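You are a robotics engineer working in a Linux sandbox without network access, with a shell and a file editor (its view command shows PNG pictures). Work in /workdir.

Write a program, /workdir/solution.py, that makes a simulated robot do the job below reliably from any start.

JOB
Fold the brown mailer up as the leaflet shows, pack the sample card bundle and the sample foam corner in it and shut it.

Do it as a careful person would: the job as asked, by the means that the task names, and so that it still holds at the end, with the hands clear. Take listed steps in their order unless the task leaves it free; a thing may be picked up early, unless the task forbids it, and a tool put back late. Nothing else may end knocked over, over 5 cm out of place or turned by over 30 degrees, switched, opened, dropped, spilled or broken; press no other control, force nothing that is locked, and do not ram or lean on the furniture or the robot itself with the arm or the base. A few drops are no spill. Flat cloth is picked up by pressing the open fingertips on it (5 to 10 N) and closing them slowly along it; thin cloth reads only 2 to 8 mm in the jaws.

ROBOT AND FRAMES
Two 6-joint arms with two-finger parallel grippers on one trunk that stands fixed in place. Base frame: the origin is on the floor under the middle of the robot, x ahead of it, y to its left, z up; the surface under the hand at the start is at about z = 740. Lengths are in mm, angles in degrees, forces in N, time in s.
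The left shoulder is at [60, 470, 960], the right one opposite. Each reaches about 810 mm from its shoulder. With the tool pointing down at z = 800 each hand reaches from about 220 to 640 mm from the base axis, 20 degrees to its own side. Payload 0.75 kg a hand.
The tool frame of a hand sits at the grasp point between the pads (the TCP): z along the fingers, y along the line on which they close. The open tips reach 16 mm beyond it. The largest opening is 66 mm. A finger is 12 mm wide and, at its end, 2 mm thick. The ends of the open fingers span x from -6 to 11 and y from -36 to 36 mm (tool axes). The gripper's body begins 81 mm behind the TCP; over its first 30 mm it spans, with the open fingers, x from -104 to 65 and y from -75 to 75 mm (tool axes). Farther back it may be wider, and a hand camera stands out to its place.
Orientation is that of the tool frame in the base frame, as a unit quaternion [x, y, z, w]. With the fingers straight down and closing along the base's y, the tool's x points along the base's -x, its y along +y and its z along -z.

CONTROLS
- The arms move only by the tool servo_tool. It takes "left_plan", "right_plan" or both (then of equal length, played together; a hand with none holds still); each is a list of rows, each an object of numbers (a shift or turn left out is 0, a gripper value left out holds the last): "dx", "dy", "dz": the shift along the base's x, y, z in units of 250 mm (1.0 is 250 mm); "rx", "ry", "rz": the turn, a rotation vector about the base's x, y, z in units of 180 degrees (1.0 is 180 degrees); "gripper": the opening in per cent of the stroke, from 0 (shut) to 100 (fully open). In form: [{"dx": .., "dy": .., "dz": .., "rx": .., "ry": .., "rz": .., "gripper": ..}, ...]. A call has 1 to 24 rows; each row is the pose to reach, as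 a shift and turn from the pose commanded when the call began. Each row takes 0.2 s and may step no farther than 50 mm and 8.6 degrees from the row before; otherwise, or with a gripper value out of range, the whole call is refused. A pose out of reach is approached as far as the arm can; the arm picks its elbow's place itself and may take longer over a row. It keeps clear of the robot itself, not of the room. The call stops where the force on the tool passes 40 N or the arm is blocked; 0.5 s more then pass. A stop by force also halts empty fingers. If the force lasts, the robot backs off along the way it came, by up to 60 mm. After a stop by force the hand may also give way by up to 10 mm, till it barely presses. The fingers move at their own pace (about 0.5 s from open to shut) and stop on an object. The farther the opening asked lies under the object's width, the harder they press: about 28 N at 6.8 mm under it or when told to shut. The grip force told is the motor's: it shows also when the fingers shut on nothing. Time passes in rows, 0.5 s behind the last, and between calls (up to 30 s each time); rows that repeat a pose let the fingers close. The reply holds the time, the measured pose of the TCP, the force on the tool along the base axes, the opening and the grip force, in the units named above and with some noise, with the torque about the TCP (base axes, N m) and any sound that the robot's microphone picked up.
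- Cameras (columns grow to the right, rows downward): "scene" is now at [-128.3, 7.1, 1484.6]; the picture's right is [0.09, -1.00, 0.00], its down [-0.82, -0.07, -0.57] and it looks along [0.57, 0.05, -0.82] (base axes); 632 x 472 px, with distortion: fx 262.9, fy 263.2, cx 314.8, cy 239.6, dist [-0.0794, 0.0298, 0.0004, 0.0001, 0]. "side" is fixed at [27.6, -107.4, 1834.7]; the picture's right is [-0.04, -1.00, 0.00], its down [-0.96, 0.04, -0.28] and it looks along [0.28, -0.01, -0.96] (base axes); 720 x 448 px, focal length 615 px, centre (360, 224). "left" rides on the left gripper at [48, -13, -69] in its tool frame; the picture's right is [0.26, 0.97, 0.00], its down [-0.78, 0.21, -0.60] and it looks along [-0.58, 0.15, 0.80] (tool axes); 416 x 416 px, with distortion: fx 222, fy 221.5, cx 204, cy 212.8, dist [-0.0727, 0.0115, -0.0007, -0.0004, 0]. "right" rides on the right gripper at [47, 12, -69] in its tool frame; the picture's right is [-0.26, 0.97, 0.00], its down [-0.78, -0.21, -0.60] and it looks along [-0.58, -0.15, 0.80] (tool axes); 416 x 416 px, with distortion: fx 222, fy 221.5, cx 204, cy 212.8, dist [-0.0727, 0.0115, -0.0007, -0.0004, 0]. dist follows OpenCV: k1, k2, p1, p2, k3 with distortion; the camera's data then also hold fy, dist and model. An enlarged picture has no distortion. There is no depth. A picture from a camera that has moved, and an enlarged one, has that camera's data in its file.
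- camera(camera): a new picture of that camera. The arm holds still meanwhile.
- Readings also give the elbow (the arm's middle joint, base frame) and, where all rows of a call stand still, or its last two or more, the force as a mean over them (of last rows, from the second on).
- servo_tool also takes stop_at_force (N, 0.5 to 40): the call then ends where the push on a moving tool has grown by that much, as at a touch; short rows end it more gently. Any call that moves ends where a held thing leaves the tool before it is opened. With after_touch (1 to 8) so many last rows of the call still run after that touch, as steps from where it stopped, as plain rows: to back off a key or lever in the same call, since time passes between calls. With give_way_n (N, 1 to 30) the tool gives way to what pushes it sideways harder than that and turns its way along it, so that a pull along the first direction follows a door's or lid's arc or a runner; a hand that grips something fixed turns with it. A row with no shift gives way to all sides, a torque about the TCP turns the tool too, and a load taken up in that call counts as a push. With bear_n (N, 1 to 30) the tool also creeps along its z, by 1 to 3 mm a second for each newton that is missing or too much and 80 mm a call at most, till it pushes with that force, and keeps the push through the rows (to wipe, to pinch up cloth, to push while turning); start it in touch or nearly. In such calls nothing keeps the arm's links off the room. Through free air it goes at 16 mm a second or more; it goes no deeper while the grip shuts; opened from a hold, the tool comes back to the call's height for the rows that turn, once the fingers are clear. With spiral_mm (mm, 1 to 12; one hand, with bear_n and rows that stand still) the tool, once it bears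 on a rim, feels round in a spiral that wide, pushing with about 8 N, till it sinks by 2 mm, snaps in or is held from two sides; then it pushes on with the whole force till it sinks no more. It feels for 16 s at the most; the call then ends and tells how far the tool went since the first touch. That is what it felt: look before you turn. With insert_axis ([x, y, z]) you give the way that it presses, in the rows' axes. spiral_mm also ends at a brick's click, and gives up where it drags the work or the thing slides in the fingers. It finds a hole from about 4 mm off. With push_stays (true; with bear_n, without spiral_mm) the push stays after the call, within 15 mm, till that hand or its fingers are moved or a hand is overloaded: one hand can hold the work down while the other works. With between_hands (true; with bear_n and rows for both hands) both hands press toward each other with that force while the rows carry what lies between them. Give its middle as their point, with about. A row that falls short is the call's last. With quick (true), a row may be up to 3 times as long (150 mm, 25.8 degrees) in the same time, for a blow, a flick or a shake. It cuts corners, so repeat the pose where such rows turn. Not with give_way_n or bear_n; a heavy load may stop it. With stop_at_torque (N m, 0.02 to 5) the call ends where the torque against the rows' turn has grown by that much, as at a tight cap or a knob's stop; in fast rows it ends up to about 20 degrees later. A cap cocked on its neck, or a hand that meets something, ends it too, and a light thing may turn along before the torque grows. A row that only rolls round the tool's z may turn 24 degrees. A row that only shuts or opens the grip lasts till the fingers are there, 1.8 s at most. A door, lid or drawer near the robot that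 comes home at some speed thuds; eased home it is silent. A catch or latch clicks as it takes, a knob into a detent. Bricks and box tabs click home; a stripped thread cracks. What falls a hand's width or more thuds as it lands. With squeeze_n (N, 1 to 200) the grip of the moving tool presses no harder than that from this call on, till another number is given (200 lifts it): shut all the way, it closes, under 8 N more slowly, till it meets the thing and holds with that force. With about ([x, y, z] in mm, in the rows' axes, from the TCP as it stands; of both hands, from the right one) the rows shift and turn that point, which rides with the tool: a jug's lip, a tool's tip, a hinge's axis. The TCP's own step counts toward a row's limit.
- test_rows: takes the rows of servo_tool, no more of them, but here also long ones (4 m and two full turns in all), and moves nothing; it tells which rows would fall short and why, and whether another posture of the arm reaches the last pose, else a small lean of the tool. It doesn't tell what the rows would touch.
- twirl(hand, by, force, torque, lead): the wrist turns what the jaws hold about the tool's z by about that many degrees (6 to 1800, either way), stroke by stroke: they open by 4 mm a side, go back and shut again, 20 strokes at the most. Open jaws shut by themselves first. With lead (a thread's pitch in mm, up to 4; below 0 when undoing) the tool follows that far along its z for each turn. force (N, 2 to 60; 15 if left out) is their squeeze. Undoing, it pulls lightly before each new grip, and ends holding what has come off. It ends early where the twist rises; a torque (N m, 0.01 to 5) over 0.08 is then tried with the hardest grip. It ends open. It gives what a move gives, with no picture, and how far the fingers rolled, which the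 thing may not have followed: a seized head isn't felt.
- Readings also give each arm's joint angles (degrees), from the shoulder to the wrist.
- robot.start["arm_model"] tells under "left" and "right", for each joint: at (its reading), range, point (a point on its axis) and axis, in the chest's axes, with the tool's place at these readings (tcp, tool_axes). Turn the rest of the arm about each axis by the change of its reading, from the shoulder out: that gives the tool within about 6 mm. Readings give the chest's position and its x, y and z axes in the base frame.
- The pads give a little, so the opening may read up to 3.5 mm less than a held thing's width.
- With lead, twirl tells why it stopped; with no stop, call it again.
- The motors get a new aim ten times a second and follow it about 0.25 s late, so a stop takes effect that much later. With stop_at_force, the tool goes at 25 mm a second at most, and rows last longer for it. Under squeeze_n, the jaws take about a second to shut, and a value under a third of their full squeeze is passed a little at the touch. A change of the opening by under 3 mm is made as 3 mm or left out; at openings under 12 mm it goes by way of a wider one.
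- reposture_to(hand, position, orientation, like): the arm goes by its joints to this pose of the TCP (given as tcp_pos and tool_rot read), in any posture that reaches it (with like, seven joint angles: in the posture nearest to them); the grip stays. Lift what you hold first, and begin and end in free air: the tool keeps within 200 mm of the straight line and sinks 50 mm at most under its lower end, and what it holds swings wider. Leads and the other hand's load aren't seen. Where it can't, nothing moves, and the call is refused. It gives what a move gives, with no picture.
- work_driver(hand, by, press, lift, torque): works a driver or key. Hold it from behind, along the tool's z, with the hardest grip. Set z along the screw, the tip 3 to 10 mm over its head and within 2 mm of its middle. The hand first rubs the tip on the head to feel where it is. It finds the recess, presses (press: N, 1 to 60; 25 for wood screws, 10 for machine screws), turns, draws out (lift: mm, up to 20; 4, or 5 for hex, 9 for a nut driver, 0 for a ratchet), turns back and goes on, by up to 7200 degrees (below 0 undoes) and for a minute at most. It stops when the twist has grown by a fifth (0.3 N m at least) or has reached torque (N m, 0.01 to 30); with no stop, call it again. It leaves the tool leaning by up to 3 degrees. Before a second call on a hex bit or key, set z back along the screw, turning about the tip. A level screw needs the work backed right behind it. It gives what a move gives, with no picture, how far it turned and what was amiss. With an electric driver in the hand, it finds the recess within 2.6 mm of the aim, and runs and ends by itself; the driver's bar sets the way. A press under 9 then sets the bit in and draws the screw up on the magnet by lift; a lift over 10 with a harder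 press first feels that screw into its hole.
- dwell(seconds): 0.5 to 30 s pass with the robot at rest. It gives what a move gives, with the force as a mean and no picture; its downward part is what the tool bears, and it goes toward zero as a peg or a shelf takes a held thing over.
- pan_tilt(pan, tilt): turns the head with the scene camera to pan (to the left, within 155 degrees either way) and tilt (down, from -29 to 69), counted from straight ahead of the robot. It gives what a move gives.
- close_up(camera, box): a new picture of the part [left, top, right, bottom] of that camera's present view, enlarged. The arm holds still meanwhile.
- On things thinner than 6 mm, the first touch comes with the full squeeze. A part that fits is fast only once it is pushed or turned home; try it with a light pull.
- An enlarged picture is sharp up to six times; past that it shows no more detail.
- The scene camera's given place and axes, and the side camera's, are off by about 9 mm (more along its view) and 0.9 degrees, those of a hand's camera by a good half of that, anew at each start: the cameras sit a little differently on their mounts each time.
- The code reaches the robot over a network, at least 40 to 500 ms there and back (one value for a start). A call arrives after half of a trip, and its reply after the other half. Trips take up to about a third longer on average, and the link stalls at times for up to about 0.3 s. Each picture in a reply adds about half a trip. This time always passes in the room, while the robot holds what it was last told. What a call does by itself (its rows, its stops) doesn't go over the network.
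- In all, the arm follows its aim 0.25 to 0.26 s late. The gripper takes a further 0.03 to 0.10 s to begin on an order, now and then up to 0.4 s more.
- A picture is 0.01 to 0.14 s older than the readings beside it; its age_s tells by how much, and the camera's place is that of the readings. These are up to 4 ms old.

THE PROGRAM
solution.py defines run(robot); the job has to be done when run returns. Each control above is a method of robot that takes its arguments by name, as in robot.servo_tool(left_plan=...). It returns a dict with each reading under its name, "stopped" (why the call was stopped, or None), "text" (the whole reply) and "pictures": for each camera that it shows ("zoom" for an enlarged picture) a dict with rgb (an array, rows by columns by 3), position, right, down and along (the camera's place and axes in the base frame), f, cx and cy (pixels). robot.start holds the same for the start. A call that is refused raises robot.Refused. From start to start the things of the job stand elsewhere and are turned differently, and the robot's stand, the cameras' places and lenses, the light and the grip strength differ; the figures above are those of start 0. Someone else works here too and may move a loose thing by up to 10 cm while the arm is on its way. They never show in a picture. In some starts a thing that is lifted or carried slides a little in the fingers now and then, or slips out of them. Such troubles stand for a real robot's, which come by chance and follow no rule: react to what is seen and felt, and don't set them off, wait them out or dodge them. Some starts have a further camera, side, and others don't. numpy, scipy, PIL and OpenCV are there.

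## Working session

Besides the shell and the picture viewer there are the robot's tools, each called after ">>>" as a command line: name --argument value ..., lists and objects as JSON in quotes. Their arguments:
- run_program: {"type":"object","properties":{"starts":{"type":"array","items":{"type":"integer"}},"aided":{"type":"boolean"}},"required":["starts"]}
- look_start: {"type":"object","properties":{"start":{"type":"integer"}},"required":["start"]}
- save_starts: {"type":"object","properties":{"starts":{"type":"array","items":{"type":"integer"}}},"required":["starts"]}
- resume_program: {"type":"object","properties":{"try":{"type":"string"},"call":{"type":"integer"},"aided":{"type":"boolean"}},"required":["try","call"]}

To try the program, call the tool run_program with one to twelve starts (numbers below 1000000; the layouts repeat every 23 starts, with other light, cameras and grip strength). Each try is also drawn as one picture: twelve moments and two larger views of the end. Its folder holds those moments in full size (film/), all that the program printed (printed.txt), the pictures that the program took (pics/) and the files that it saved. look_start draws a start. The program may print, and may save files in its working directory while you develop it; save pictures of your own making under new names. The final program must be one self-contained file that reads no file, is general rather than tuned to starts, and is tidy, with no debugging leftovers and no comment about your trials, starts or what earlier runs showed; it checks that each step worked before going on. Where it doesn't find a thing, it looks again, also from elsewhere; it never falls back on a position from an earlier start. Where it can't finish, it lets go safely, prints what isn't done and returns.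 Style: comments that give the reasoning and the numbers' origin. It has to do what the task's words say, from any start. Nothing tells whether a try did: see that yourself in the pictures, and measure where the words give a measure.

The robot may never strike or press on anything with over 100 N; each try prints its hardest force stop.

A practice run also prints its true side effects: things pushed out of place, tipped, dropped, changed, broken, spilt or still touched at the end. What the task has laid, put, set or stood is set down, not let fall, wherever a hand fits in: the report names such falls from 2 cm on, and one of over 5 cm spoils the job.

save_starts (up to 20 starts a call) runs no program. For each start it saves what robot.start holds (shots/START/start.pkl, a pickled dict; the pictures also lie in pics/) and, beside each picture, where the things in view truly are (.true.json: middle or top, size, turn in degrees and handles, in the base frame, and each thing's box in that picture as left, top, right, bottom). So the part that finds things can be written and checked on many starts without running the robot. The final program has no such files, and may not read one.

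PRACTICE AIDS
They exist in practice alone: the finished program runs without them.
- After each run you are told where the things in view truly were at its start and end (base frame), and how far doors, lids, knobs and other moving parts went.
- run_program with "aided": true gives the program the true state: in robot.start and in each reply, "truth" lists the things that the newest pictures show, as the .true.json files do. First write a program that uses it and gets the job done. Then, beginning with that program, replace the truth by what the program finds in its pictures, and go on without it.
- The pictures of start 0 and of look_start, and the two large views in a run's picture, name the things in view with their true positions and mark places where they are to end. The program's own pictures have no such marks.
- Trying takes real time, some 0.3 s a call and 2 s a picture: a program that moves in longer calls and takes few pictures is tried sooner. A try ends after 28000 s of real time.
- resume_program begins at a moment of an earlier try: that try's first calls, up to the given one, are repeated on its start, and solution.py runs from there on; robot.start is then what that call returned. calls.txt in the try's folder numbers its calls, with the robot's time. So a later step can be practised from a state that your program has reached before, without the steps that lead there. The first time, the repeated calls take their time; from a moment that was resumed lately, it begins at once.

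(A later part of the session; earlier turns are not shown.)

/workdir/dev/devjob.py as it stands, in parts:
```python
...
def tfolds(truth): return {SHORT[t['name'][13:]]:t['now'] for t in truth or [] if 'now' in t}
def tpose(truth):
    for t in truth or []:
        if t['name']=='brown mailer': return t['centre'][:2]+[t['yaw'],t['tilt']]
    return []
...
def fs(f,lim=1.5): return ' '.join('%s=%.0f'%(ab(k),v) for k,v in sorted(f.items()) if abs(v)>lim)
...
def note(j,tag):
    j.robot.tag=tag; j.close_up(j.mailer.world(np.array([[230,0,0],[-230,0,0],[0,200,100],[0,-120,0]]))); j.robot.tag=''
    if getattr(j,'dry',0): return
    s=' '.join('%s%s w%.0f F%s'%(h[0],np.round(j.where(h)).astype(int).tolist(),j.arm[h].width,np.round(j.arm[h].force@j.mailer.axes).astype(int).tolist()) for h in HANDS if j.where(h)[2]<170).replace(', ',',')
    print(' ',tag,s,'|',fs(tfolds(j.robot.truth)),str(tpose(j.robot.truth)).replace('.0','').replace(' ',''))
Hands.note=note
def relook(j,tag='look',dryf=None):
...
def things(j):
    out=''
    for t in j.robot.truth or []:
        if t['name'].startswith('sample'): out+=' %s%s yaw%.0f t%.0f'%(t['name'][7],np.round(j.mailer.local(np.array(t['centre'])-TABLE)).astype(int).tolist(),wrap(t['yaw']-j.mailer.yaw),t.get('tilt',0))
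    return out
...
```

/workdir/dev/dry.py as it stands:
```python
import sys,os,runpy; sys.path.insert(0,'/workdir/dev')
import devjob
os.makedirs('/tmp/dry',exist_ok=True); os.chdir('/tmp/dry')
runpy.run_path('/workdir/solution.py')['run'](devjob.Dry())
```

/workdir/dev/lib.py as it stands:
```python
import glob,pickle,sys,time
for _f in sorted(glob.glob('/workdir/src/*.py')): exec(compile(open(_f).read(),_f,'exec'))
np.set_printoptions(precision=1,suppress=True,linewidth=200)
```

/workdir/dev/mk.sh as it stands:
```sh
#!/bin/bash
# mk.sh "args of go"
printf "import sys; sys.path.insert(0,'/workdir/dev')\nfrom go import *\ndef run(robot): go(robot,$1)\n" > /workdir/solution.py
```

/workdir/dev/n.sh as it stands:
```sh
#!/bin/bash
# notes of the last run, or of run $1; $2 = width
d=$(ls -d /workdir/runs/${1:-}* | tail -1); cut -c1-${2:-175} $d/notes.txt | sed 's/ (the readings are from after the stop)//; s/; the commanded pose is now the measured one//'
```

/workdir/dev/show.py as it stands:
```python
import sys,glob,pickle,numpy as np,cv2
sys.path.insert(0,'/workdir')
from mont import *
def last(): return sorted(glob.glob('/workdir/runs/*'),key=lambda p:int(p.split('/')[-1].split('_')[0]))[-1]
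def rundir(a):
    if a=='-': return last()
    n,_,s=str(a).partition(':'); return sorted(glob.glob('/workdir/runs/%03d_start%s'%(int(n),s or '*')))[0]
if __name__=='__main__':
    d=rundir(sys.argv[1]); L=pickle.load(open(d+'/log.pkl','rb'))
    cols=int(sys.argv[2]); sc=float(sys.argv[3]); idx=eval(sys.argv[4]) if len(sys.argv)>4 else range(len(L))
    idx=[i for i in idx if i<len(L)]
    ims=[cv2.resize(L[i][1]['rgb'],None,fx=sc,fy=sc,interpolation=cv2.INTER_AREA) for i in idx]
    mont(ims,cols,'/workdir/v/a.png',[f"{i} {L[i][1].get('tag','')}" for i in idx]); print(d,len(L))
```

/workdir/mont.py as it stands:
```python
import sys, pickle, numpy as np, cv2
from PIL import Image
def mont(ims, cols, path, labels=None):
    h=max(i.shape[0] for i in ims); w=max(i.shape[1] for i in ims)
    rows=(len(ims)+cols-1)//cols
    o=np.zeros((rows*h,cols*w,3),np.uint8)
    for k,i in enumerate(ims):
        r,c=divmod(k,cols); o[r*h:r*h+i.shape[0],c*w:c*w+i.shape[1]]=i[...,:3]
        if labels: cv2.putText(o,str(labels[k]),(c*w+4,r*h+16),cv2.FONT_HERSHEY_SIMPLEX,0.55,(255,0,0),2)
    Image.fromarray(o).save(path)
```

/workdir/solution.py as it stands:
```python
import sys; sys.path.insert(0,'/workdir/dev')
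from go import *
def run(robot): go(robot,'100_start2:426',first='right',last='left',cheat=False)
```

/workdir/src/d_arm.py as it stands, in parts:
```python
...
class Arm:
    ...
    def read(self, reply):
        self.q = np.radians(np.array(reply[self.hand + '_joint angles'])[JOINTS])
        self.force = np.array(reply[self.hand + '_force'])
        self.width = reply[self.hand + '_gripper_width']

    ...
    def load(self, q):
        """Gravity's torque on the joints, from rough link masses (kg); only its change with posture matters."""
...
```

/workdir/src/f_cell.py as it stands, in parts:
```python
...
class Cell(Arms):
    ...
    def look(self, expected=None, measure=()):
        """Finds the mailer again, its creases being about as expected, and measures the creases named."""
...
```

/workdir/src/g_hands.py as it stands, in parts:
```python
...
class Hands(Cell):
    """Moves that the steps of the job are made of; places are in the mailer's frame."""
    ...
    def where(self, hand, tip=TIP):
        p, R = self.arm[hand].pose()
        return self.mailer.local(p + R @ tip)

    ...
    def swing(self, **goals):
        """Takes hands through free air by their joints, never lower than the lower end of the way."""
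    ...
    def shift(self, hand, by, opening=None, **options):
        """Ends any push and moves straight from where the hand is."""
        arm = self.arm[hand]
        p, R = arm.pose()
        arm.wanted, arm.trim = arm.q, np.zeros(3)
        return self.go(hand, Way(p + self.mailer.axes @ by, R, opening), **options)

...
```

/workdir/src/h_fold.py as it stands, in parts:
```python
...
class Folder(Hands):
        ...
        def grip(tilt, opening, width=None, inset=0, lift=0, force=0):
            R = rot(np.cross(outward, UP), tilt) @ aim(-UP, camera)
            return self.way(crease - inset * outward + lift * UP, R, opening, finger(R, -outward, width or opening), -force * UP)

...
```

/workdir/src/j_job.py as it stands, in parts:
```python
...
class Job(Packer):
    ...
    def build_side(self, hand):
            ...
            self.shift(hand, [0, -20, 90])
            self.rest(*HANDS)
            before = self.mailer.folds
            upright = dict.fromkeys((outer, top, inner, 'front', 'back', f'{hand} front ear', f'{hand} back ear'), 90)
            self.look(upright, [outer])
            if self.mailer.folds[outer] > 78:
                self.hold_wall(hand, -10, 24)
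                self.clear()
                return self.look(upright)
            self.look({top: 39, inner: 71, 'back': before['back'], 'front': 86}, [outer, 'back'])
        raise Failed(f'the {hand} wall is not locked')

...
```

>>> resume_program --try "100_start2" --call 426 --aided true

```text
start 2: the program ran to its end; ended at 1063 s after 118 calls; force stops 0; side effects: none; picture: runs/101_start2/film.png
truly, at the start (base frame, mm): brown mailer middle [254.0, -22.0, 741.0], turned -71.0 degrees; sample card bundle middle [280.0, 314.0, 748.0], turned 172.0 degrees; brown mailer inside top [257.0, -21.0, 743.0], turned -71.0 degrees; sample foam corner middle [371.0, -319.0, 748.0], turned 179.0 degrees; brown mailer right inner wall middle [315.0, -207.0, 741.0], turned to 0.0 degrees (shut 90.0, open 0.0); brown mailer right back ear middle [372.0, -104.0, 741.0], turned to 0.0 degrees (shut 90.0, open 0.0); brown mailer right wall top middle [304.0, -174.0, 741.0], turned to 0.0 degrees (shut 90.0, open 0.0); brown mailer left back ear middle [299.0, 114.0, 741.0], turned to 0.0 degrees (shut 90.0, open 0.0); brown mailer right outer wall middle [293.0, -141.0, 741.0], turned to -0.0 degrees (shut 90.0, open 0.0); brown mailer left lid wing middle [386.0, 133.0, 741.0], turned to 0.0 degrees (shut 90.0, open 0.0); brown mailer right lid wing middle [453.0, -67.0, 741.0], turned to 0.0 degrees (shut 90.0, open 0.0); brown mailer left outer wall middle [214.0, 96.0, 741.0], turned to -0.0 degrees (shut 90.0, open 0.0); brown mailer left wall top middle [203.0, 129.0, 741.0], turned to 0.0 degrees (shut 90.0, open 0.0); brown mailer left inner wall middle [192.0, 162.0, 741.0], turned to 0.0 degrees (shut 90.0, open 0.0); mailer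 leaflet middle [581.0, -322.0, 873.0], turned -94.0 degrees; brown mailer back wall middle [337.0, 6.0, 741.0], turned to -0.0 degrees (shut 90.0, open 0.0)
truly, at the end (base frame, mm): brown mailer middle [384.0, 8.0, 742.0], turned -89.0 degrees; sample card bundle middle [368.0, 443.0, 748.0], turned 150.0 degrees; brown mailer inside top [388.0, 8.0, 743.0], turned -89.0 degrees; sample foam corner middle [371.0, -319.0, 748.0], turned 179.0 degrees; mailer leaflet middle [581.0, -322.0, 873.0], turned -94.0 degrees; brown mailer left lid wing middle [421.0, 97.0, 861.0], turned to 76.1 degrees (shut 90.0, open 0.0); brown mailer left wall top middle [382.0, 99.0, 804.0], turned to 94.9 degrees (shut 90.0, open 0.0); brown mailer right lid wing middle [447.0, -96.0, 860.0], turned to -1.3 degrees (shut 90.0, open 0.0); brown mailer left front ear middle [350.0, 98.0, 772.0], turned to 89.5 degrees (shut 90.0, open 0.0); brown mailer left outer wall middle [382.0, 102.0, 773.0], turned to 89.6 degrees (shut 90.0, open 0.0); brown mailer right wall top middle [385.0, -82.0, 804.0], turned to 93.1 degrees (shut 90.0, open 0.0); brown mailer left inner wall middle [382.0, 95.0, 773.0], turned to 85.4 degrees (shut 90.0, open 0.0); brown mailer right front ear middle [353.0, -82.0, 772.0], turned to 89.5 degrees (shut 90.0, open 0.0); brown mailer left back ear middle [414.0, 99.0, 772.0], turned to 89.5 degrees (shut 90.0, open 0.0); brown mailer right outer wall middle [385.0, -85.0, 773.0], turned to 89.6 degrees (shut 90.0, open 0.0); brown mailer right inner wall middle [385.0, -78.0, 773.0], turned to 86.3 degrees (shut 90.0, open 0.0)
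truly, parts that move: brown mailer right inner wall turns from 90 (shut) to 0 (open) degrees: 0 at the start, 0 to 137.5 on the way, 86.3 at the end; brown mailer right back ear turns from 90 (shut) to 0 (open) degrees: 0 at the start, 0 to 90.2 on the way, 89.5 at the end; brown mailer right wall top turns from 90 (shut) to 0 (open) degrees: 0 at the start, 0 to 95 on the way, 93.1 at the end; brown mailer left back ear turns from 90 (shut) to 0 (open) degrees: 0 at the start, 0 to 90.1 on the way, 89.5 at the end; brown mailer right outer wall turns from 90 (shut) to 0 (open) degrees: -0 at the start, -0 to 90.5 on the way, 89.6 at the end; brown mailer left lid wing turns from 90 (shut) to 0 (open) degrees: 0 at the start, 0 to 111.6 on the way, 76.1 at the end; brown mailer right lid wing turns from 90 (shut) to 0 (open) degrees: 0 at the start, -1.4 to 0 on the way, -1.3 at the end; brown mailer left outer wall turns from 90 (shut) to 0 (open) degrees: -0 at the start, -0.1 to 90.5 on the way, 89.6 at the end
```

```bash
cd /workdir; dev/n.sh "" 210
```

```text
  gripped l[-89,47,38] w2 F[-1,0,4] | back=50 front=70 lbe=90 lfe=92 li=21 lw=20 rbe=81 rfe=92 [384,8,-89,0]
  clamped l[-90,20,19] w2 F[0,-3,19] | back=92 front=70 lbe=89 lfe=92 li=21 lw=13 lid=-13 rbe=88 rfe=92 [382,8,-88,0]
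  roll 60 l[-91,20,19] w2 F[-1,-1,20] r[83,15,59] w44 F[2,-1,5] | back=92 lbe=88 lfe=92 lw=13 rbe=89 rfe=92 ri=98 ro=87 rt=12 [383,7,-87,0]
  roll 89 l[-90,20,19] w2 F[-1,0,18] r[87,13,47] w14 F[-2,3,10] | back=92 lbe=88 lfe=92 lw=13 rbe=90 rfe=90 ri=137 ro=90 rt=20 [382,7,-88,0]
  over l[98,-38,83] w0 F[-2,0,0] r[91,11,44] w8 F[0,1,8] | back=91 front=87 lbe=81 lfe=92 lid=-4 rbe=90 rfe=90 ri=121 ro=90 rt=59 [382,7,-89,0]
HEARD 460 click, click
  eased l[98,-38,72] w0.0 F[3,1,32] r[92,11,42] w9.0 F[-2,2,6] g10 | 90.4 79.6 100.7 foot u86.9 z0.5 b88 f87 [382,6,-89,0]
  opened l[97,-38,72] w0.0 F[1,0,31] r[90,11,47] w20.0 F[1,0,-1] g0 | 90.4 80.1 100.2 foot u86.9 z0.4 b88 f87 [382,6,-89,0]
#471 look 387 7 -89 (+5 +0 -0 t0) ro=87/90 ~ rt=90/80 ri=90/100
#478 look 386 3 -89 (+5 -1 +0 t0)  
CK right 478
    drag (-125, -15, 5) (75, -24, 65)
#488 look 391 8 -88 (+5 -1 +0 t0)  
  under l[-158,0,18] w40 F[-1,-2,0] r[46,5,4] w0 F[-5,3,30] | back=88 front=88 lbe=81 lfe=92 li=30 lo=2 lt=3 rbe=90 rfe=90 ri=86 ro=90 rt=93 [385,8,-88,0]
  raised l[-134,4,41] w47 F[-3,0,-2] r[46,5,5] w0 F[-4,4,31] | back=88 front=88 lbe=81 lfe=92 li=25 lo=25 lt=3 rbe=90 rfe=90 ri=86 ro=90 rt=93 [385,8,-88,0]
  raised l[-113,3,55] w60 F[-2,-1,-3] r[46,4,5] w0 F[-4,3,31] | back=88 front=88 lbe=84 lfe=92 li=25 lo=41 rbe=90 rfe=90 ri=86 ro=90 rt=93 [385,8,-88,0]
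  raised l[-89,4,71] w66 F[-3,-1,-3] r[46,4,5] w0 F[-4,2,31] | front=88 lbe=87 lfe=92 li=10 lo=68 lt=-5 lw=17 rbe=90 rfe=90 ri=86 ro=90 rt=93 [385,8,-88,0]
  roll 60 l[-82,11,57] w44 F[-3,-1,2] r[46,4,4] w0 F[-2,1,30] | front=88 lbe=88 lfe=92 li=106 lo=79 lt=10 lw=108 rbe=90 rfe=90 ri=86 ro=90 rt=93 [385,8,-88,0]
  roll 89 l[-87,11,47] w14 F[4,4,4] r[46,4,4] w0 F[-2,2,32] | front=88 lbe=90 lfe=90 li=135 lo=90 lt=25 lw=80 rbe=90 rfe=90 ri=86 ro=90 rt=93 [385,8,-88,0]
  over l[-90,8,43] w8 F[1,1,7] r[-96,-40,84] w0 F[2,0,1] | back=86 front=88 lbe=90 lfe=90 li=121 lo=90 lt=59 lw=79 lid=-4 ri=86 rt=93 [381,9,-88,0]
HEARD 526 click, click
  eased l[-90,7,41] w9.0 F[4,3,3] r[-97,-44,72] w0.0 F[-6,3,29] g10 | 90.4 79.6 100.7 foot u86.9 z0.5 b86 f88 [382,9,-87,0]
  opened l[-88,10,48] w20.0 F[0,0,-1] r[-97,-43,72] w0.0 F[-2,0,31] g0 | 90.4 79.9 100.3 foot u86.7 z0.4 b88 f89 [382,9,-87,0]
#537 look 388 3 -88 (+5 -2 +0 t0) lo=85/90 ~ lw=21/76 lt=90/79 li=90/100
#544 look 388 7 -88 (+4 -1 +1 t0)  ~ lw=21/76
CK left 544
```

```bash
cd /workdir; ls runs/101_start2 runs/101_start2/film; python3 dev/show.py 101 2 0.9 "[-9,-8,-7,-1]"
```

```text
runs/101_start2:
calls.txt
ck_471.pkl
ck_478.pkl
ck_488.pkl
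ck_537.pkl
ck_544.pkl
ck_left.pkl
ck_right.pkl
film
film.png
log.pkl
moves.pkl
notes.txt
pics
printed.txt
solution.py

runs/101_start2/film:
00_731s.png
01_770s.png
02_770s.png
03_812s.png
04_856s.png
05_904s.png
06_904s.png
07_952s.png
08_1003s.png
09_1057s.png
10_1057s.png
11_1063s.png
/workdir/runs/101_start2 21
```

View /workdir/v/a.png

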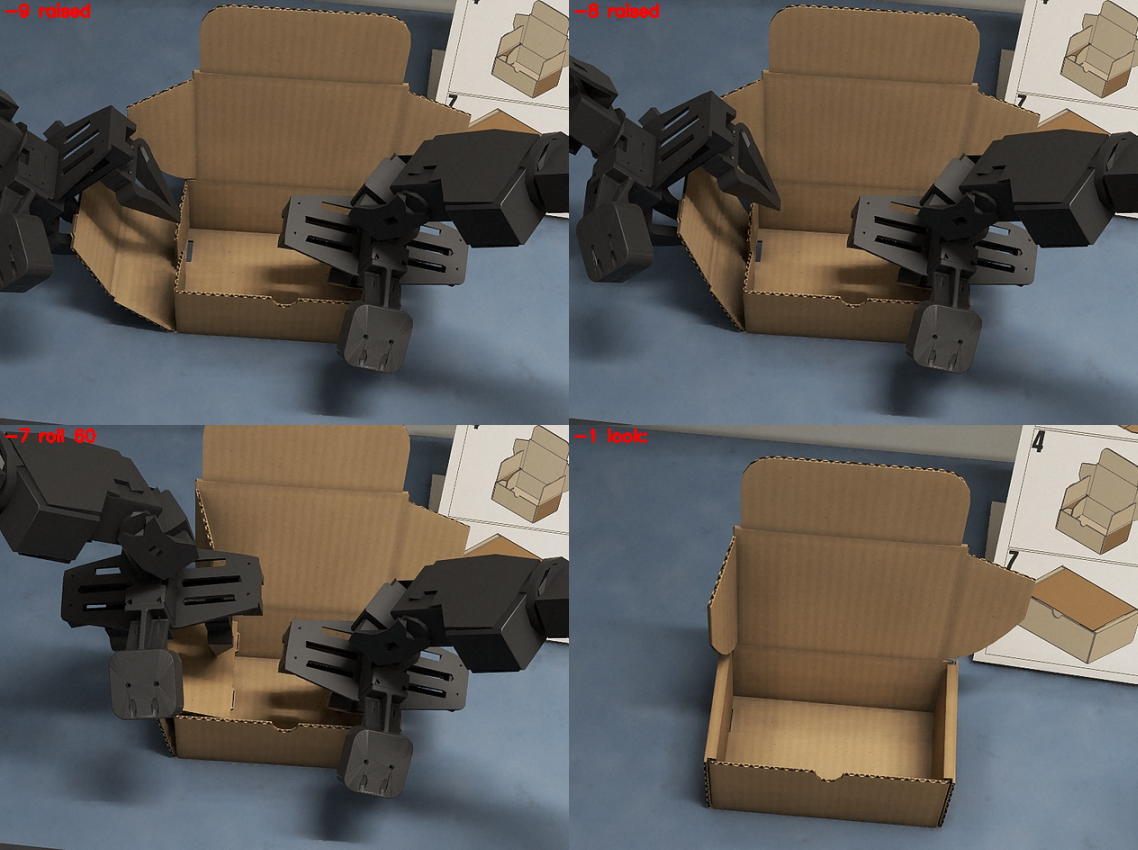

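```bash
cd /workdir; cat src/e_find.py; cat dev/coll.py | head -90
```

```text
# ---------------------------------------------------------------- finding things
def table_map(view, image, xs, ys, height=0.0):
    """An image of the view laid out on a level plane: rows follow xs, columns follow ys."""
    grid = np.stack([*np.meshgrid(xs, ys, indexing='ij'), np.full((len(xs), len(ys)), height)], -1)
    pixels = view.project(grid)
    return sample(image, pixels) * (view.inside(pixels) if image.ndim == 2 else view.inside(pixels)[..., None])


def search_mailer(view, guess, turns, reach):
    """Coarse place of the mailer: its silhouette is slid and turned over a map of brown (+1) and not brown (-1)."""
    cell, half = 4.0, 100
    count = int(reach / cell) + half
    xs, ys = (middle + cell * np.arange(-count, count + 1) for middle in (guess.x, guess.y))
    evidence = np.clip((view.brown - 0.06) / 0.05, -1, 1) * (1 - view.robot)
    evidence = table_map(view, evidence.astype(np.float32), xs, ys)
    evidence[xs < 215] = 0                           # the robot's deck hides the near part
    best = (-np.inf, None)
    for turn in turns:
        shape = np.zeros((2 * half + 1, 2 * half + 1), np.uint8)
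        for name, (R, t) in Mailer(guess.x, guess.y, guess.yaw + turn, guess.folds).placed().items():
            rays = PANELS[name]['outline'] @ R[:, :2].T + t - view.position
            corners = (view.position - rays * view.position[2] / rays[:, 2:])[:, :2] - [guess.x, guess.y]
            cv2.fillPoly(shape, [np.round(corners[:, ::-1] / cell + half).astype(np.int32)], 1)
        # A rim of the opposite sign keeps the shape from settling inside something larger, such as the door.
        shape = 2.0 * shape - cv2.dilate(shape, np.ones((9, 9), np.uint8))
        _, score, _, (column, row) = cv2.minMaxLoc(cv2.matchTemplate(evidence, shape.astype(np.float32), cv2.TM_CCORR))
        if score > best[0]:
            best = (score, Mailer(xs[row + half], ys[column + half], wrap(guess.yaw + turn), guess.folds))
    return best[1]


def hull_of(mask, least):
    """Convex outline, as rows and columns, of those patches of a map that have at least so many cells."""
    patches = cv2.findContours(cv2.morphologyEx(mask.astype(np.uint8), cv2.MORPH_OPEN, np.ones((3, 3), np.uint8)),
                               cv2.RETR_EXTERNAL, cv2.CHAIN_APPROX_SIMPLE)[0]
    patches = [patch for patch in patches if cv2.contourArea(patch) > least]
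    return cv2.convexHull(np.vstack(patches))[:, 0, ::-1].copy() if patches else np.zeros((1, 2), np.int32)


def depth_in(outline, points):
    """How far each point lies inside a polygon (below zero: outside)."""
    outline = np.asarray(outline, np.float32)
    return np.array([cv2.pointPolygonTest(outline, (float(x), float(y)), True) for x, y in np.atleast_2d(points)[:, :2]])


# The gripper's rail, its two cameras, the wrist and the roots of the fingers as boxes (least and greatest x, y, z) in the tool frame.
HAND_BOXES = np.array([[(-25, -77, -110), (25, 77, -81)], [(30, -30, -105), (68, 30, -62)],
                       [(-104, -23, -150), (-25, 23, -95)], [(-30, -30, -220), (30, 30, -110)],
                       [(-18, -20, -81), (23, 20, -30)]], float)
HAND_CORNERS = np.array([(x, y, z) for box in HAND_BOXES for x in box[:, 0] for y in box[:, 1] for z in box[:, 2]])


def off_hand(way, points):
    """Least distance of some points from the body of a hand."""
    local = ((points - way.p) @ way.R)[:, None]
    return np.linalg.norm(np.maximum(HAND_BOXES[:, 0] - local, local - HAND_BOXES[:, 1]).clip(0), axis=2).min()


class Room:
    """The table top and the leaflet that stands on it, as outlines from above."""

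    def __init__(self, view):
        cell, origin = 5.0, np.array([180.0, -800.0])
        xs, ys = origin[0] + cell * np.arange(160), origin[1] + cell * np.arange(320)
        brown, robot = table_map(view, view.brown, xs, ys), table_map(view, view.robot, xs, ys)
        tint = np.percentile(brown[np.ix_((xs > 250) & (xs < 550), np.abs(ys) < 350)], 25)
        blue = brown < 0.55 * tint
        table = cv2.boxPoints(cv2.minAreaRect(hull_of(blue, 400)))
        top = cv2.erode(cv2.fillConvexPoly(np.zeros(blue.shape, np.uint8), np.int32(table[:, ::-1]), 1), np.ones((9, 9)))
        # The leaflet is what covers the table without being blue or brown and is larger than the foam corner.
        white = (top > 0) & (brown > tint + 0.06) & (brown < 0.095) & (robot < 0.5) & (xs > 250)[:, None]
        self.table, self.leaflet = origin + cell * table, origin + cell * hull_of(white, 250)

    def off_leaflet(self, points):
        """Distance of points from the leaflet, which leans back by a fifth of its height."""
        points = np.atleast_2d(points)
        away = points[:, :2] / np.linalg.norm(points[:, :2], axis=1, keepdims=True)
        return -depth_in(self.leaflet, points[:, :2] - 0.2 * points[:, 2:] * away).max()

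    def clearance(self, way):
        """How far a hand stays from the leaflet and from the robot's deck (edge at x = 185, top at z = 93)."""
        corners = way.p + HAND_CORNERS @ way.R.T
        return min(self.off_leaflet(corners), (corners - [185, 0, 93])[:, ::2].max(1).min())


THICK = 17.0                         # height of both things to be packed
BLUE, CARD, WHITE = (85, 110, 140), (170, 135, 90), (215, 215, 210)


def block(x0, x1, y0, y1):
    return np.array([(x0, y0), (x1, y0), (x1, y1), (x0, y1)], float)


# Each thing from above, as coloured blocks in mm.
LOOKS = {'card bundle': [(block(-25, 25, -45, 45), (160, 110, 55)), (block(-26.5, 26.5, 12.3, 30.5), WHITE),
                         (block(-26.5, 26.5, -18.2, 0), WHITE)],
         'foam corner': [(block(-35, 35, -35, -11), WHITE), (block(-35, -11, -35, 35), WHITE)]}


class Thing:
    """One of the things to be packed, where it lies, and how well the picture matched it (1 at best)."""

    def __init__(self, name, x, y, yaw, match=1.0):
        self.name, self.middle, self.yaw, self.match = name, np.array([x, y, 0.0]), yaw, match

    def world(self, point):
        return np.asarray(point, float) @ yawed(self.yaw).T + self.middle

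    def corners(self):
        flat = np.vstack([corners for corners, _ in LOOKS[self.name]])
        return self.world(np.c_[flat, np.zeros(len(flat))])


def match_thing(view, name, near, reach, cell, yaws, top, ground):
    """Slides and turns a drawing of the thing over a map of the plane of its top face."""
    half = int(62 / cell)
    xs, ys = (near[k] + cell * np.arange(-int(reach[k] / cell) - half, int(reach[k] / cell) + half + 1) for k in (0, 1))
    colours = cv2.GaussianBlur(view.rgb, (0, 0), max(0.3, 0.4 * cell * view.data['f'] / np.linalg.norm(view.position - [*near[:2], top])))
    image = table_map(view, colours, xs, ys, top)
    seen = table_map(view, 1 - view.robot, xs, ys, top) > 0.5
    if seen.mean() < 0.2:
        return Thing(name, *near[:2], 0, 0.0)
    image[~seen] = np.median(image[seen], 0)
    foot = (view.position - near)[:2] * THICK / (view.position[2] - top + THICK)     # where the sides show
    best = Thing(name, *near[:2], 0, 0.0)
    for yaw in yaws:
        drawing = np.full((2 * half + 1, 2 * half + 1, 3), ground, np.uint8)
        for shade, shifts in ((0.55, (0 * foot, foot)), (1, (0 * foot,))):
            for corners, colour in LOOKS[name]:
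                points = np.vstack([corners @ yawed(yaw)[:2, :2].T + shift for shift in shifts]) / cell + half
                hull = cv2.convexHull(np.round(16 * points[:, ::-1]).astype(np.int32))
                cv2.fillConvexPoly(drawing, hull, [shade * c for c in colour], cv2.LINE_AA, 4)
        scores = cv2.matchTemplate(image, cv2.GaussianBlur(drawing.astype(np.float32), (0, 0), 0.8), cv2.TM_CCOEFF_NORMED)
        _, score, _, (column, row) = cv2.minMaxLoc(np.nan_to_num(scores))
        if score > best.match:
            best = Thing(name, xs[row + half], ys[column + half], yaw, score)
    return best


def find_thing(view, name, near, reach, top=THICK, ground=BLUE):
    thing = match_thing(view, name, near, reach, 3, range(0, 360, 8), top, ground)
    return match_thing(view, name, thing.middle, (9, 9), 1, thing.yaw + np.arange(-9, 9.1, 1.5), top, ground)


def finger_corner(side, width):
    """The corner of a finger end that stands out farthest in the hand's picture, in the tool frame."""
    return np.array([6.5, side * (width / 2 + 0.9), 17.3])


def find_finger_corner(view, guess, side):
    """The outermost point of the black finger near the expected pixel."""
    (x, y), half = np.round(guess).astype(int), 36
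    patch = cv2.resize(view.bright[y - half:y + half, x - half:x + half], None, fx=4, fy=4)
    dark = (patch < 0.45 * np.percentile(patch, [5, 75]).sum()).astype(np.uint8)
    count, labels, stats, _ = cv2.connectedComponentsWithStats(dark)
    if count < 2:
        return guess
    rows, columns = np.nonzero(labels == 1 + stats[1:, cv2.CC_STAT_AREA].argmax())
    i = (-rows - side * 0.5 * columns).argmax()
    return (np.array([columns[i], rows[i]]) + 0.5) / 4 - 0.5 + [x - half, y - half]


from lib import *
from scipy.spatial import cKDTree
def boxpts(x,y,z,s=12):
    g=[np.linspace(a,b,max(2,int(abs(b-a)/s)+2)) for a,b in (x,y,z)]; P=np.stack(np.meshgrid(*g,indexing='ij'),-1).reshape(-1,3)
    lo,hi=P.min(0),P.max(0); return P[((P==lo)|(P==hi)).any(1)]
def hand_cloud(hand,g):
    parts={}
    for s,n in ((-1,'f-'),(1,'f+')):
        P=[]
        for d in list(range(0,74,5))+[85,97]:
            w=5.5+0.32*min(d,73)
            P+=[[2.5+x,s*(g/2+y),16-d] for x in np.linspace(-w,w,3+int(w/6)) for y in (0.087*min(d,73),min(1.8+0.43*d,27))]
        parts[n]=np.array(P)
    cy=13*SIDE[hand]
    parts['rail']=boxpts((-25,25),(-77,77),(-110,-81)); parts['cam']=boxpts((30,68),(cy-18,cy+18),(-105,-62))
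    parts['d405']=boxpts((-104,-25),(-23,23),(-150,-95)); parts['wrist']=boxpts((-30,30),(-30,30),(-220,-110),18)
    return parts
def cloud(arm,q,g):
    p,R=arm.pose(q); parts={k:p+v@R.T for k,v in hand_cloud(arm.hand,g).items()}
    _,_,pts,_=arm.chain(q); a,b=pts[2],pts[4]; u=unit(b-a); v=unit(np.cross(u,[0,0.1,1])); w=np.cross(u,v)
    parts['forearm']=np.array([a+(b-a)*t+32*(np.cos(k)*v+np.sin(k)*w) for t in np.linspace(0,1,14) for k in np.arange(0,6.2,0.8)])
    return parts
def boxdist(P,lo,hi):
    d=np.maximum(np.array(lo)-P,P-np.array(hi)); return np.where((d<0).all(1),d.max(1),np.linalg.norm(d.clip(0),axis=1))
def panel_dist(m,P,names=None):
    out={}
    for n,(R,t) in m.placed().items():
        if names and n not in names: continue
        L=(P-t)@R; o=PANELS[n]['outline']; near=(L[:,:2]>o.min(0)-25).all(1)&(L[:,:2]<o.max(0)+25).all(1)&(abs(L[:,2])<25)
        if not near.any(): continue
        c=o.astype(np.float32); d=np.array([max(0,-cv2.pointPolygonTest(c,(float(x),float(y)),True)) for x,y in L[near,:2]])
        out[n]=np.hypot(d,L[near,2]-1.5).min()-1.5
    return out
def audit(j,qs,gs,panels=False):
    C={h:cloud(j.arm[h],qs[h],gs[h]) for h in HANDS}; out={}
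    A={h:np.vstack(list(C[h].values())) for h in HANDS}; N={h:np.concatenate([[k]*len(v) for k,v in C[h].items()]) for h in HANDS}
    d,i=cKDTree(A['left']).query(A['right']); k=d.argmin(); out['arms']=(d[k],N['left'][i[k]]+'/'+N['right'][k],18)
    for h in HANDS:
        d=boxdist(A[h],[-400,-605,-100],[185,605,93]); out[h[0]+' deck']=(d.min(),N[h][d.argmin()],10)
        d=boxdist(A[h]-np.outer(A[h][:,2],[0.21,0,0]),[497,-700,-100],[900,-10,265]); out[h[0]+' leaflet']=(d.min(),N[h][d.argmin()],10)
        k=~np.isin(N[h],['f-','f+']); out[h[0]+' table']=(A[h][k,2].min(),N[h][k][A[h][k,2].argmin()],12)
        out[h[0]+' q5']=(abs(np.degrees(qs[h][4])),'',14); a=j.arm[h]
        lim=np.degrees(np.minimum(qs[h]-a.limits[:,0],a.limits[:,1]-qs[h])); out[h[0]+' lim']=(lim.min(),'j%d'%lim.argmin(),8)
        out[h[0]+' reach']=(np.degrees(np.radians(168.7)-qs[h][2]),'',22)
        if panels and j.mailer:
            for part,P in C[h].items():
                if panels=='body' and part in('f-','f+'): continue
                for n,d in panel_dist(j.mailer,P).items(): out['%s %s:%s'%(h[0],part,n)]=(d,'',6)
    return out
def watch(j,panels='body'):
    play=j.play
    def wrapped(commands,**o):
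        worst={}; gs={h:j.arm[h].opening for h in HANDS}
        for i in range(max(map(len,commands.values()))):
            qs={h:j.arm[h].q for h in HANDS}
            for h,p in commands.items():
                q,g=p[min(i,len(p)-1)]; qs[h]=q+j.arm[h].lag(q,0)-j.arm[h].lead(q,getattr(j,'_push',{}).get(h,j.arm[h].push)); gs[h]=gs[h] if g is None else g
            for k,v in audit(j,qs,gs,panels).items():
                if v[0]<v[2] and (k=='arms' or k[0] in [h[0] for h in commands]) and v[0]<worst.get(k,(1e9,))[0]: worst[k]=v
        s=' '.join('%s=%.0f%s;'%(k,v[0],v[1] and '('+v[1]+')') for k,v in worst.items())
        if s and s!=getattr(watch,'last',''): print('   !',*[('%s:%d'%(f.name,f.lineno)) for f in __import__('traceback').extract_stack() if f.name not in('wrapped','move','wm') and 'workdir' in f.filename and 'dev' not in f.filename][-2:],s)
        watch.last=s
        return play(commands,**o)
    j.play=wrapped
    move=j.move
    def wm(ways,**o):
        j._push={h:(w[-1].push+j.arm[h].push)/2 for h,w in ways.items()}
        return move(ways,**o)
    j.move=wm
class Mock:
    Refused=Exception
    def __init__(s,st=12): s.start=pickle.load(open('/workdir/shots/%d/start.pkl'%st,'rb'))
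def mock(cls,m,st=12):
    j=cls(Mock(st)); j.mailer=m
    for h,a in j.arm.items(): a.q=a.wanted=a.command=a.solve(REST[h],DOWN,a.q); a.synced=True
    def play(commands,**o):
        for h,p in commands.items():
            a=j.arm[h]; a.q=a.command=p[-1][0]
            for q,g in p:
                if g is not None: a.opening=a.width=g
        return True
    j.play=play; return j
```

```bash
cd /workdir; cat src/c_vision.py
```

```text
# ---------------------------------------------------------------- pictures
class View:
    """A picture with its camera, and maps of how brown and how bright it is and of where the robot is."""

    def __init__(self, picture):
        self.data = picture
        self.position = picture['position'] - TABLE
        self.axes = Rotation.from_matrix(np.c_[picture['right'], picture['down'], picture['along']]).as_matrix()
        self.rgb = cv2.GaussianBlur(picture['rgb'].astype(np.float32), (0, 0), 0.7)
        self.size = np.array(self.rgb.shape[1::-1])
        self.bright = self.rgb.sum(2)
        self.brown = (self.rgb[..., 0] - self.rgb[..., 2]) / (self.bright + 60)
        # The robot is black or dark grey; the opening spares the board's thin dark edges.
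        dark = (self.bright < 130) | ((self.bright < 260) & (np.ptp(self.rgb, axis=2) < 0.04 * self.bright + 3))
        kernel = np.ones((5, 5), np.uint8)
        self.robot = cv2.dilate(cv2.morphologyEx(dark.astype(np.uint8), cv2.MORPH_OPEN, kernel), kernel).astype(np.float32)

    def moved(self, change):
        """The same picture with its camera shifted by change[:3] and turned by change[3:]."""
        return self.at(self.position + change[:3], spin(change[3:]) @ self.axes)

    def at(self, position, axes):
        view = object.__new__(View)
        view.__dict__.update(self.__dict__, position=position, axes=axes)
        return view

    def project(self, points):
        d = (np.asarray(points, float) - self.position) @ self.axes
        depth = np.maximum(d[..., 2], 0.4 * np.linalg.norm(d, axis=-1))     # keeps what is behind out of the picture
        x, y = d[..., 0] / depth, d[..., 1] / depth
        if 'dist' in self.data:
            k1, k2, p1, p2, k3 = self.data['dist']
            r2 = x * x + y * y
            gain = 1 + r2 * (k1 + r2 * (k2 + r2 * k3))
            x, y = (x * gain + 2 * p1 * x * y + p2 * (r2 + 2 * x * x),
                    y * gain + 2 * p2 * x * y + p1 * (r2 + 2 * y * y))
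        f = self.data['f']
        return np.stack([self.data['cx'] + f * x, self.data['cy'] + self.data.get('fy', f) * y], -1)

    def scale(self, mailer):
        """Pixels per mm at the mailer."""
        return self.data['f'] / np.linalg.norm(self.position - mailer.world([0, 0, 0]))

    def inside(self, pixels):
        return ((pixels > 2) & (pixels < self.size - 3)).all(-1)


def sample(image, pixels):
    pixels = pixels.astype(np.float32)
    return cv2.remap(image, pixels[..., 0], pixels[..., 1], cv2.INTER_LINEAR, borderMode=cv2.BORDER_REPLICATE)


def make_edges(spacing=4.0):
    """Points along all panel edges: panel number, place in the flat blank, outward direction, is it a cut edge."""
    rows = []
    for number, panel in enumerate(PANELS.values()):
        corners = panel['outline']
        sense = np.sign(cv2.contourArea(corners.astype(np.float32), True))
        for i, (a, b) in enumerate(zip(corners, np.roll(corners, -1, 0))):
            along, count = unit(b - a), max(1, int(np.linalg.norm(b - a) / spacing))
            for part in (np.arange(count) + 0.5) / count:
                rows.append([number, *(a + part * (b - a)), BOARD / 2, sense * along[1], -sense * along[0], 0, i in panel['cut']])
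    rows = np.array(rows, float)
    return rows[:, 0].astype(int), rows[:, 1:4], rows[:, 4:7], rows[:, 7] > 0


EDGE_PANEL, EDGE_PLACE, EDGE_OUTWARD, EDGE_CUT = make_edges()


def edge_points(mailer, eye):
    """The edge points in the room, on the face of the board that is turned to the eye, and their directions."""
    placed = list(mailer.placed().values())
    R = np.array([p[0] for p in placed])[EDGE_PANEL]
    points = np.einsum('nij,nj->ni', R, EDGE_PLACE) + np.array([p[1] for p in placed])[EDGE_PANEL]
    normal = R[:, :, 2] * np.sign(((eye - points) * R[:, :, 2]).sum(1))[:, None]
    return points + normal * BOARD / 2, np.einsum('nij,nj->ni', R, EDGE_OUTWARD), normal


def first_hit(mailer, eye, points):
    """For the rays from the eye through the points: the first panel met (or -1), and how far beyond the point."""
    rays = points - eye
    nearest, panel_hit = np.full(len(points), np.inf), np.full(len(points), -1)
    for number, (name, (R, t)) in enumerate(mailer.placed().items()):
        origin, d = (eye - t) @ R, rays @ R
        reach = (BOARD / 2 - origin[2]) / np.where(np.abs(d[:, 2]) < 1e-9, 1e-9, d[:, 2])
        x, y = (origin[:2] + reach[:, None] * d[:, :2]).T[..., None]
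        a = PANELS[name]['outline']
        b = np.roll(a, -1, 0)
        crossing = ((a[:, 1] > y) != (b[:, 1] > y)) & (x < a[:, 0] + (y - a[:, 1]) * (b[:, 0] - a[:, 0]) / (b[:, 1] - a[:, 1] + 1e-9))
        hit = (crossing.sum(1) % 2 == 1) & (reach > 0) & (reach < nearest)
        nearest[hit], panel_hit[hit] = reach[hit], number
    return panel_hit, (nearest - 1) * np.linalg.norm(rays, axis=1)


def seen_edges(view, mailer):
    """The edge points that the view should show: numbers, pixels, outward picture directions, is it the outline."""
    points, outward, normal = edge_points(mailer, view.position)
    pixels = view.project(points)
    along = view.project(points + np.cross(normal, outward)) - pixels
    across = np.c_[along[:, 1], -along[:, 0]] / (np.linalg.norm(along, axis=1, keepdims=True) + 1e-9)
    across *= np.sign(((view.project(points + outward) - pixels) * across).sum(1))[:, None]
    ray = points - view.position
    ray /= np.linalg.norm(ray, axis=1, keepdims=True)
    aside = across @ view.axes[:, :2].T
    front, depth = first_hit(mailer, view.position, points - 2 * outward)
    visible = view.inside(pixels) & ((front == EDGE_PANEL) | (depth > -3)) & (np.abs((ray * normal).sum(1)) > 0.06)
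    behind = first_hit(mailer, view.position, points + 5 * aside)[0]
    chosen = np.flatnonzero(visible & (np.linalg.norm(along, axis=1) > 0.05))
    return chosen, pixels[chosen], across[chosen], behind[chosen] < 0


def find_outline(view, pixels, across, reach):
    """Looks across the expected outline, up to reach pixels, for the step from brown to not brown."""
    steps = np.arange(-reach - 1.5, reach + 1.6, 0.5)
    line = pixels[:, None] + across[:, None] * steps[:, None]
    brown = sample(view.brown, line)
    free = (sample(view.robot, line) < 0.1) & view.inside(line)
    fall, steps = (brown[:, :-6] - brown[:, 6:]) * free[:, 3:-3], steps[3:-3]
    best = (np.minimum(fall, 0.25) * (1 - 0.3 * np.abs(steps) / reach) + 0.1 * fall).argmax(1).clip(2, len(steps) - 3)
    near = np.take_along_axis(fall, best[:, None] + np.arange(-2, 3), 1)
    weight = near.clip(0) ** 4 + 1e-12
    offset = steps[best] + 0.5 * weight @ np.arange(-2, 3) / weight.sum(1)
    found = (near[:, 2] > 0.07) & (near[:, 0] > 0) & (near[:, 4] > 0)
    return pixels + across * offset[:, None], found, free[:, len(steps) // 2 + 3]


def fit_outline(scene, spread, reaches):
    """Fits parameters so that the model's outline lies on the pictured one.

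    scene(parameters) gives the view and the mailer; spread is how far each parameter may be expected to be from
    zero. Returns the parameters, their information matrix, the number of outline points that agree, and their share.
    """
    spread = np.asarray(spread, float)
    x, prior = np.zeros(len(spread)), np.diag(spread ** -2)
    for reach in reaches:
        view, mailer = scene(x)
        chosen, pixels, across, outline = seen_edges(view, mailer)
        if outline.sum() < 10:
            return x, prior, 0, 0.0
        target, found, free = find_outline(view, pixels[outline], across[outline], reach)
        chosen, target, across = chosen[outline][found], target[found], across[outline][found]

        def misses(parameters):
            v, m = scene(parameters)
            return ((v.project(edge_points(m, v.position)[0][chosen]) - target) * across).sum(1)

        miss = misses(x)
        slope = np.stack([(misses(x + d) - miss) / d.sum() for d in np.diag(spread / 100)], 1)
        step = np.zeros(len(x))
        for k in range(5):
            # Cauchy weights with a shrinking scale: stray matches count less and less.
            scale = max(reach / (2 + 2 * k), 0.6)
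            weight = 0.25 / (scale ** 2 + (miss + slope @ step) ** 2)
            information = slope.T @ (slope * weight[:, None]) + prior
            step = -np.linalg.solve(information, slope.T @ (weight * miss) + prior @ x)
        x = x + step
    agree = int((np.abs(miss + slope @ step) < 1.5).sum())
    return x, information, agree, agree / max(free.sum(), agree, 1)


def carried(name):
    """A panel and all that hang on it."""
    names = [name]
    for other, panel in PANELS.items():
        if panel['parent'] in names:
            names.append(other)
    return names


def contrast(view, scale):
    """Structure tensor (xx, xy, yy) of the colours' logarithms, per mm; scale is in pixels per mm."""
    logs = cv2.GaussianBlur(np.log(view.rgb + 20), (0, 0), 0.5 * scale)
    dy, dx = np.gradient(logs * scale, axis=(0, 1))
    return cv2.GaussianBlur(np.dstack([(dx * dx).mean(2), (dx * dy).mean(2), (dy * dy).mean(2)]), (0, 0), 1.0 * scale)


def edge_support(view, tensor, mailer, name):
    """How well the picture bears out the free edges and the outline of a panel and of what hangs on it."""
    chosen, pixels, across, outline = seen_edges(view, mailer)
    keep = np.isin(EDGE_PANEL[chosen], [list(PANELS).index(n) for n in carried(name)]) & (EDGE_CUT[chosen] | outline)
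    if not keep.any():
        return 0.0
    pixels, (nx, ny), outline = pixels[keep, None], across[keep].T, outline[keep]
    xx, xy, yy = sample(tensor, pixels)[:, 0].T
    sharp = np.sqrt(np.maximum(xx * nx * nx + 2 * xy * nx * ny + yy * ny * ny, 0))
    gap = across[keep, None] * 3.5 * view.scale(mailer)
    inner, outer = sample(view.brown, pixels - gap)[:, 0], sample(view.brown, pixels + gap)[:, 0]
    support = np.minimum(sharp / 0.06, 1) + outline * np.clip((inner - outer) / 0.12, 0, 1) - 0.5 * (1 + outline) - (inner < 0.04)
    return float(support @ (sample(view.robot, pixels)[:, 0] < 0.1))
```

```bash
cd /workdir; python3 - <<'E'
p='src/i_pack.py'; s=open(p).read()
old=s[s.index("        near = self.in_box(thing.name, (SIDE[hand] * 150"):s.index("    def load(self, thing)")]
new='''        near = self.in_box(thing.name, (SIDE[hand] * 160, -8), grip.turn)
        # A lid wing that is folded in stands over the side wall, so the way leads round in front of it.
        detour = [(SIDE[hand] * X, -50) for X in (128, 45) if self.mailer.folds[f'{hand} wing'] > 15]
        high = [near] + [self.in_box(thing.name, place, grip.turn) for place in detour] + [goal]
        return margin, ways + [self.grip_way(near, grip, LEAN, 14)], [self.grip_way(t, grip, LEAN, 78) for t in high], goal

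'''
s=s.replace(old,new)
s=s.replace("seen.match < SURE - 0.1","seen.match < LIKELY").replace("thing.match > SURE - 0.1","thing.match > LIKELY")
s=s.replace("anything else matches worse\n","anything else matches worse\nLIKELY = 0.45                        # enough close by, where the fingers hide a part and nothing else is in question\n")
s=s.replace('''            self.shift(hand, [SIDE[hand] * 240 - self.where(hand)[0], 0, 10])
''','''            self.shift(hand, [0, min(-50 - self.where(hand)[1], 0), 10])
            self.shift(hand, [SIDE[hand] * 240 - self.where(hand)[0], 0, 0])
''')
s=s.replace('''            self.swing(**{hand: self.way([SIDE[hand] * 230, -12, 115], R, OPEN)})
''','''            self.swing(**{hand: self.way([SIDE[hand] * 230, -50, 115], R, OPEN)})
            self.go(hand, self.way([SIDE[hand] * 20, -50, 115], R))
''')
open(p,'w').write(s)
p='src/j_job.py'; s=open(p).read()
s=s.replace("return self.look(upright)","return self.look(upright, [f'{hand} wing'])")
open(p,'w').write(s)
E
dev/mk.sh "'101_start2:left',last='shut',cheat=False,setup=lambda j:j.look({'left wing':76},['left wing'])"; ST=2 PAN=body python3 dev/dry.py 2>&1 | cut -c1-200 | tail -60
```

```text
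    load card bundle 4.39
    load foam corner 13.49
== packed
   ! follow:89 touch:40 r cam:right wing=4;
   ! pinch_wing:362 touch:40 r rail:right wing=3; r cam:right wing=1;
   ! shift:65 go:36 r rail:right wing=3; r cam:right wing=2;
   ! release_wing:371 touch:40 r rail:right wing=-1; r cam:right wing=-1;
== wings
   ! follow:89 touch:40 r cam:flap=1;
   ! follow:89 touch:40 r rail:flap=3;
   ! follow:89 touch:40 r rail:flap=-1;
   ! shut_lid:430 go:36 r rail:flap=1;
== shut
```

```bash
cd /workdir; python3 - <<'E'
p='dev/devjob.py'; s=open(p).read()
s=s.replace("""print(' ',tag,s,'|',fs(tfolds(j.robot.truth)),str(tpose(j.robot.truth)).replace('.0','').replace(' ',''))
Hands.note=note""","""f=tfolds(j.robot.truth); f={k:v for k,v in f.items() if abs(v-j.mailer.folds[k])>4}
    print(' ',tag,s,'|',fs(f,-1),str(tpose(j.robot.truth)).replace('.0','').replace(' ',''),things(j) if tag in('over','pushed') else '')
Hands.note=note""")
open(p,'w').write(s)
E
cat solution.py
```

```text
import sys; sys.path.insert(0,'/workdir/dev')
from go import *
def run(robot): go(robot,'101_start2:left',last='shut',cheat=False,setup=lambda j:j.look({'left wing':76},['left wing']))
```

>>> resume_program --try "101_start2" --call 544 --aided true

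```text
start 2: the program ran to its end; ended at 1479 s after 257 calls; force stops 0; side effects: none; picture: runs/102_start2/film.png
truly, at the start (base frame, mm): brown mailer middle [254.0, -22.0, 741.0], turned -71.0 degrees; sample card bundle middle [280.0, 314.0, 748.0], turned 172.0 degrees; brown mailer inside top [257.0, -21.0, 743.0], turned -71.0 degrees; sample foam corner middle [371.0, -319.0, 748.0], turned 179.0 degrees; brown mailer right inner wall middle [315.0, -207.0, 741.0], turned to 0.0 degrees (shut 90.0, open 0.0); brown mailer right back ear middle [372.0, -104.0, 741.0], turned to 0.0 degrees (shut 90.0, open 0.0); brown mailer right wall top middle [304.0, -174.0, 741.0], turned to 0.0 degrees (shut 90.0, open 0.0); brown mailer left back ear middle [299.0, 114.0, 741.0], turned to 0.0 degrees (shut 90.0, open 0.0); brown mailer right outer wall middle [293.0, -141.0, 741.0], turned to -0.0 degrees (shut 90.0, open 0.0); brown mailer left lid wing middle [386.0, 133.0, 741.0], turned to 0.0 degrees (shut 90.0, open 0.0); brown mailer right lid wing middle [453.0, -67.0, 741.0], turned to 0.0 degrees (shut 90.0, open 0.0); brown mailer left outer wall middle [214.0, 96.0, 741.0], turned to -0.0 degrees (shut 90.0, open 0.0); brown mailer left wall top middle [203.0, 129.0, 741.0], turned to 0.0 degrees (shut 90.0, open 0.0); brown mailer left inner wall middle [192.0, 162.0, 741.0], turned to 0.0 degrees (shut 90.0, open 0.0); mailer leaflet middle [581.0, -322.0, 873.0], turned -94.0 degrees; brown mailer back wall middle [337.0, 6.0, 741.0], turned to -0.0 degrees (shut 90.0, open 0.0)
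truly, at the end (base frame, mm): brown mailer middle [347.0, 17.0, 741.0], turned -89.0 degrees; sample card bundle middle [349.0, 60.0, 751.0], turned 88.0 degrees; brown mailer inside top [351.0, 17.0, 743.0], turned -89.0 degrees; sample foam corner middle [334.0, -23.0, 751.0], turned -87.0 degrees; mailer leaflet middle [581.0, -322.0, 873.0], turned -94.0 degrees; brown mailer left wall top middle [346.0, 107.0, 804.0], turned to 93.7 degrees (shut 90.0, open 0.0); brown mailer left outer wall middle [346.0, 110.0, 773.0], turned to 89.6 degrees (shut 90.0, open 0.0); brown mailer left front ear middle [314.0, 107.0, 772.0], turned to 89.5 degrees (shut 90.0, open 0.0); brown mailer left inner wall middle [346.0, 103.0, 773.0], turned to 85.6 degrees (shut 90.0, open 0.0); brown mailer left back ear middle [377.0, 107.0, 771.0], turned to 89.5 degrees (shut 90.0, open 0.0); brown mailer left lid wing middle [347.0, 94.0, 779.0], turned to 101.8 degrees (shut 90.0, open 0.0); brown mailer right wall top middle [347.0, -73.0, 804.0], turned to 93.1 degrees (shut 90.0, open 0.0); brown mailer right outer wall middle [348.0, -77.0, 773.0], turned to 89.6 degrees (shut 90.0, open 0.0); brown mailer right front ear middle [316.0, -74.0, 772.0], turned to 89.5 degrees (shut 90.0, open 0.0); brown mailer right inner wall middle [347.0, -70.0, 773.0], turned to 86.2 degrees (shut 90.0, open 0.0); brown mailer right lid wing middle [349.0, -63.0, 779.0], turned to 94.9 degrees (shut 90.0, open 0.0)
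truly, parts that move: brown mailer right inner wall turns from 90 (shut) to 0 (open) degrees: 0 at the start, 0 to 137.5 on the way, 86.2 at the end; brown mailer right back ear turns from 90 (shut) to 0 (open) degrees: 0 at the start, 0 to 90.2 on the way, 89.5 at the end; brown mailer right wall top turns from 90 (shut) to 0 (open) degrees: 0 at the start, 0 to 95 on the way, 93.1 at the end; brown mailer left back ear turns from 90 (shut) to 0 (open) degrees: 0 at the start, 0 to 90.1 on the way, 89.5 at the end; brown mailer right outer wall turns from 90 (shut) to 0 (open) degrees: -0 at the start, -0 to 90.5 on the way, 89.6 at the end; brown mailer left lid wing turns from 90 (shut) to 0 (open) degrees: 0 at the start, 0 to 172 on the way, 101.8 at the end; brown mailer right lid wing turns from 90 (shut) to 0 (open) degrees: 0 at the start, -1.4 to 172 on the way, 94.9 at the end; brown mailer left outer wall turns from 90 (shut) to 0 (open) degrees: -0 at the start, -0.1 to 90.5 on the way, 89.6 at the end
FAILED the lid panel does not stay folded
```

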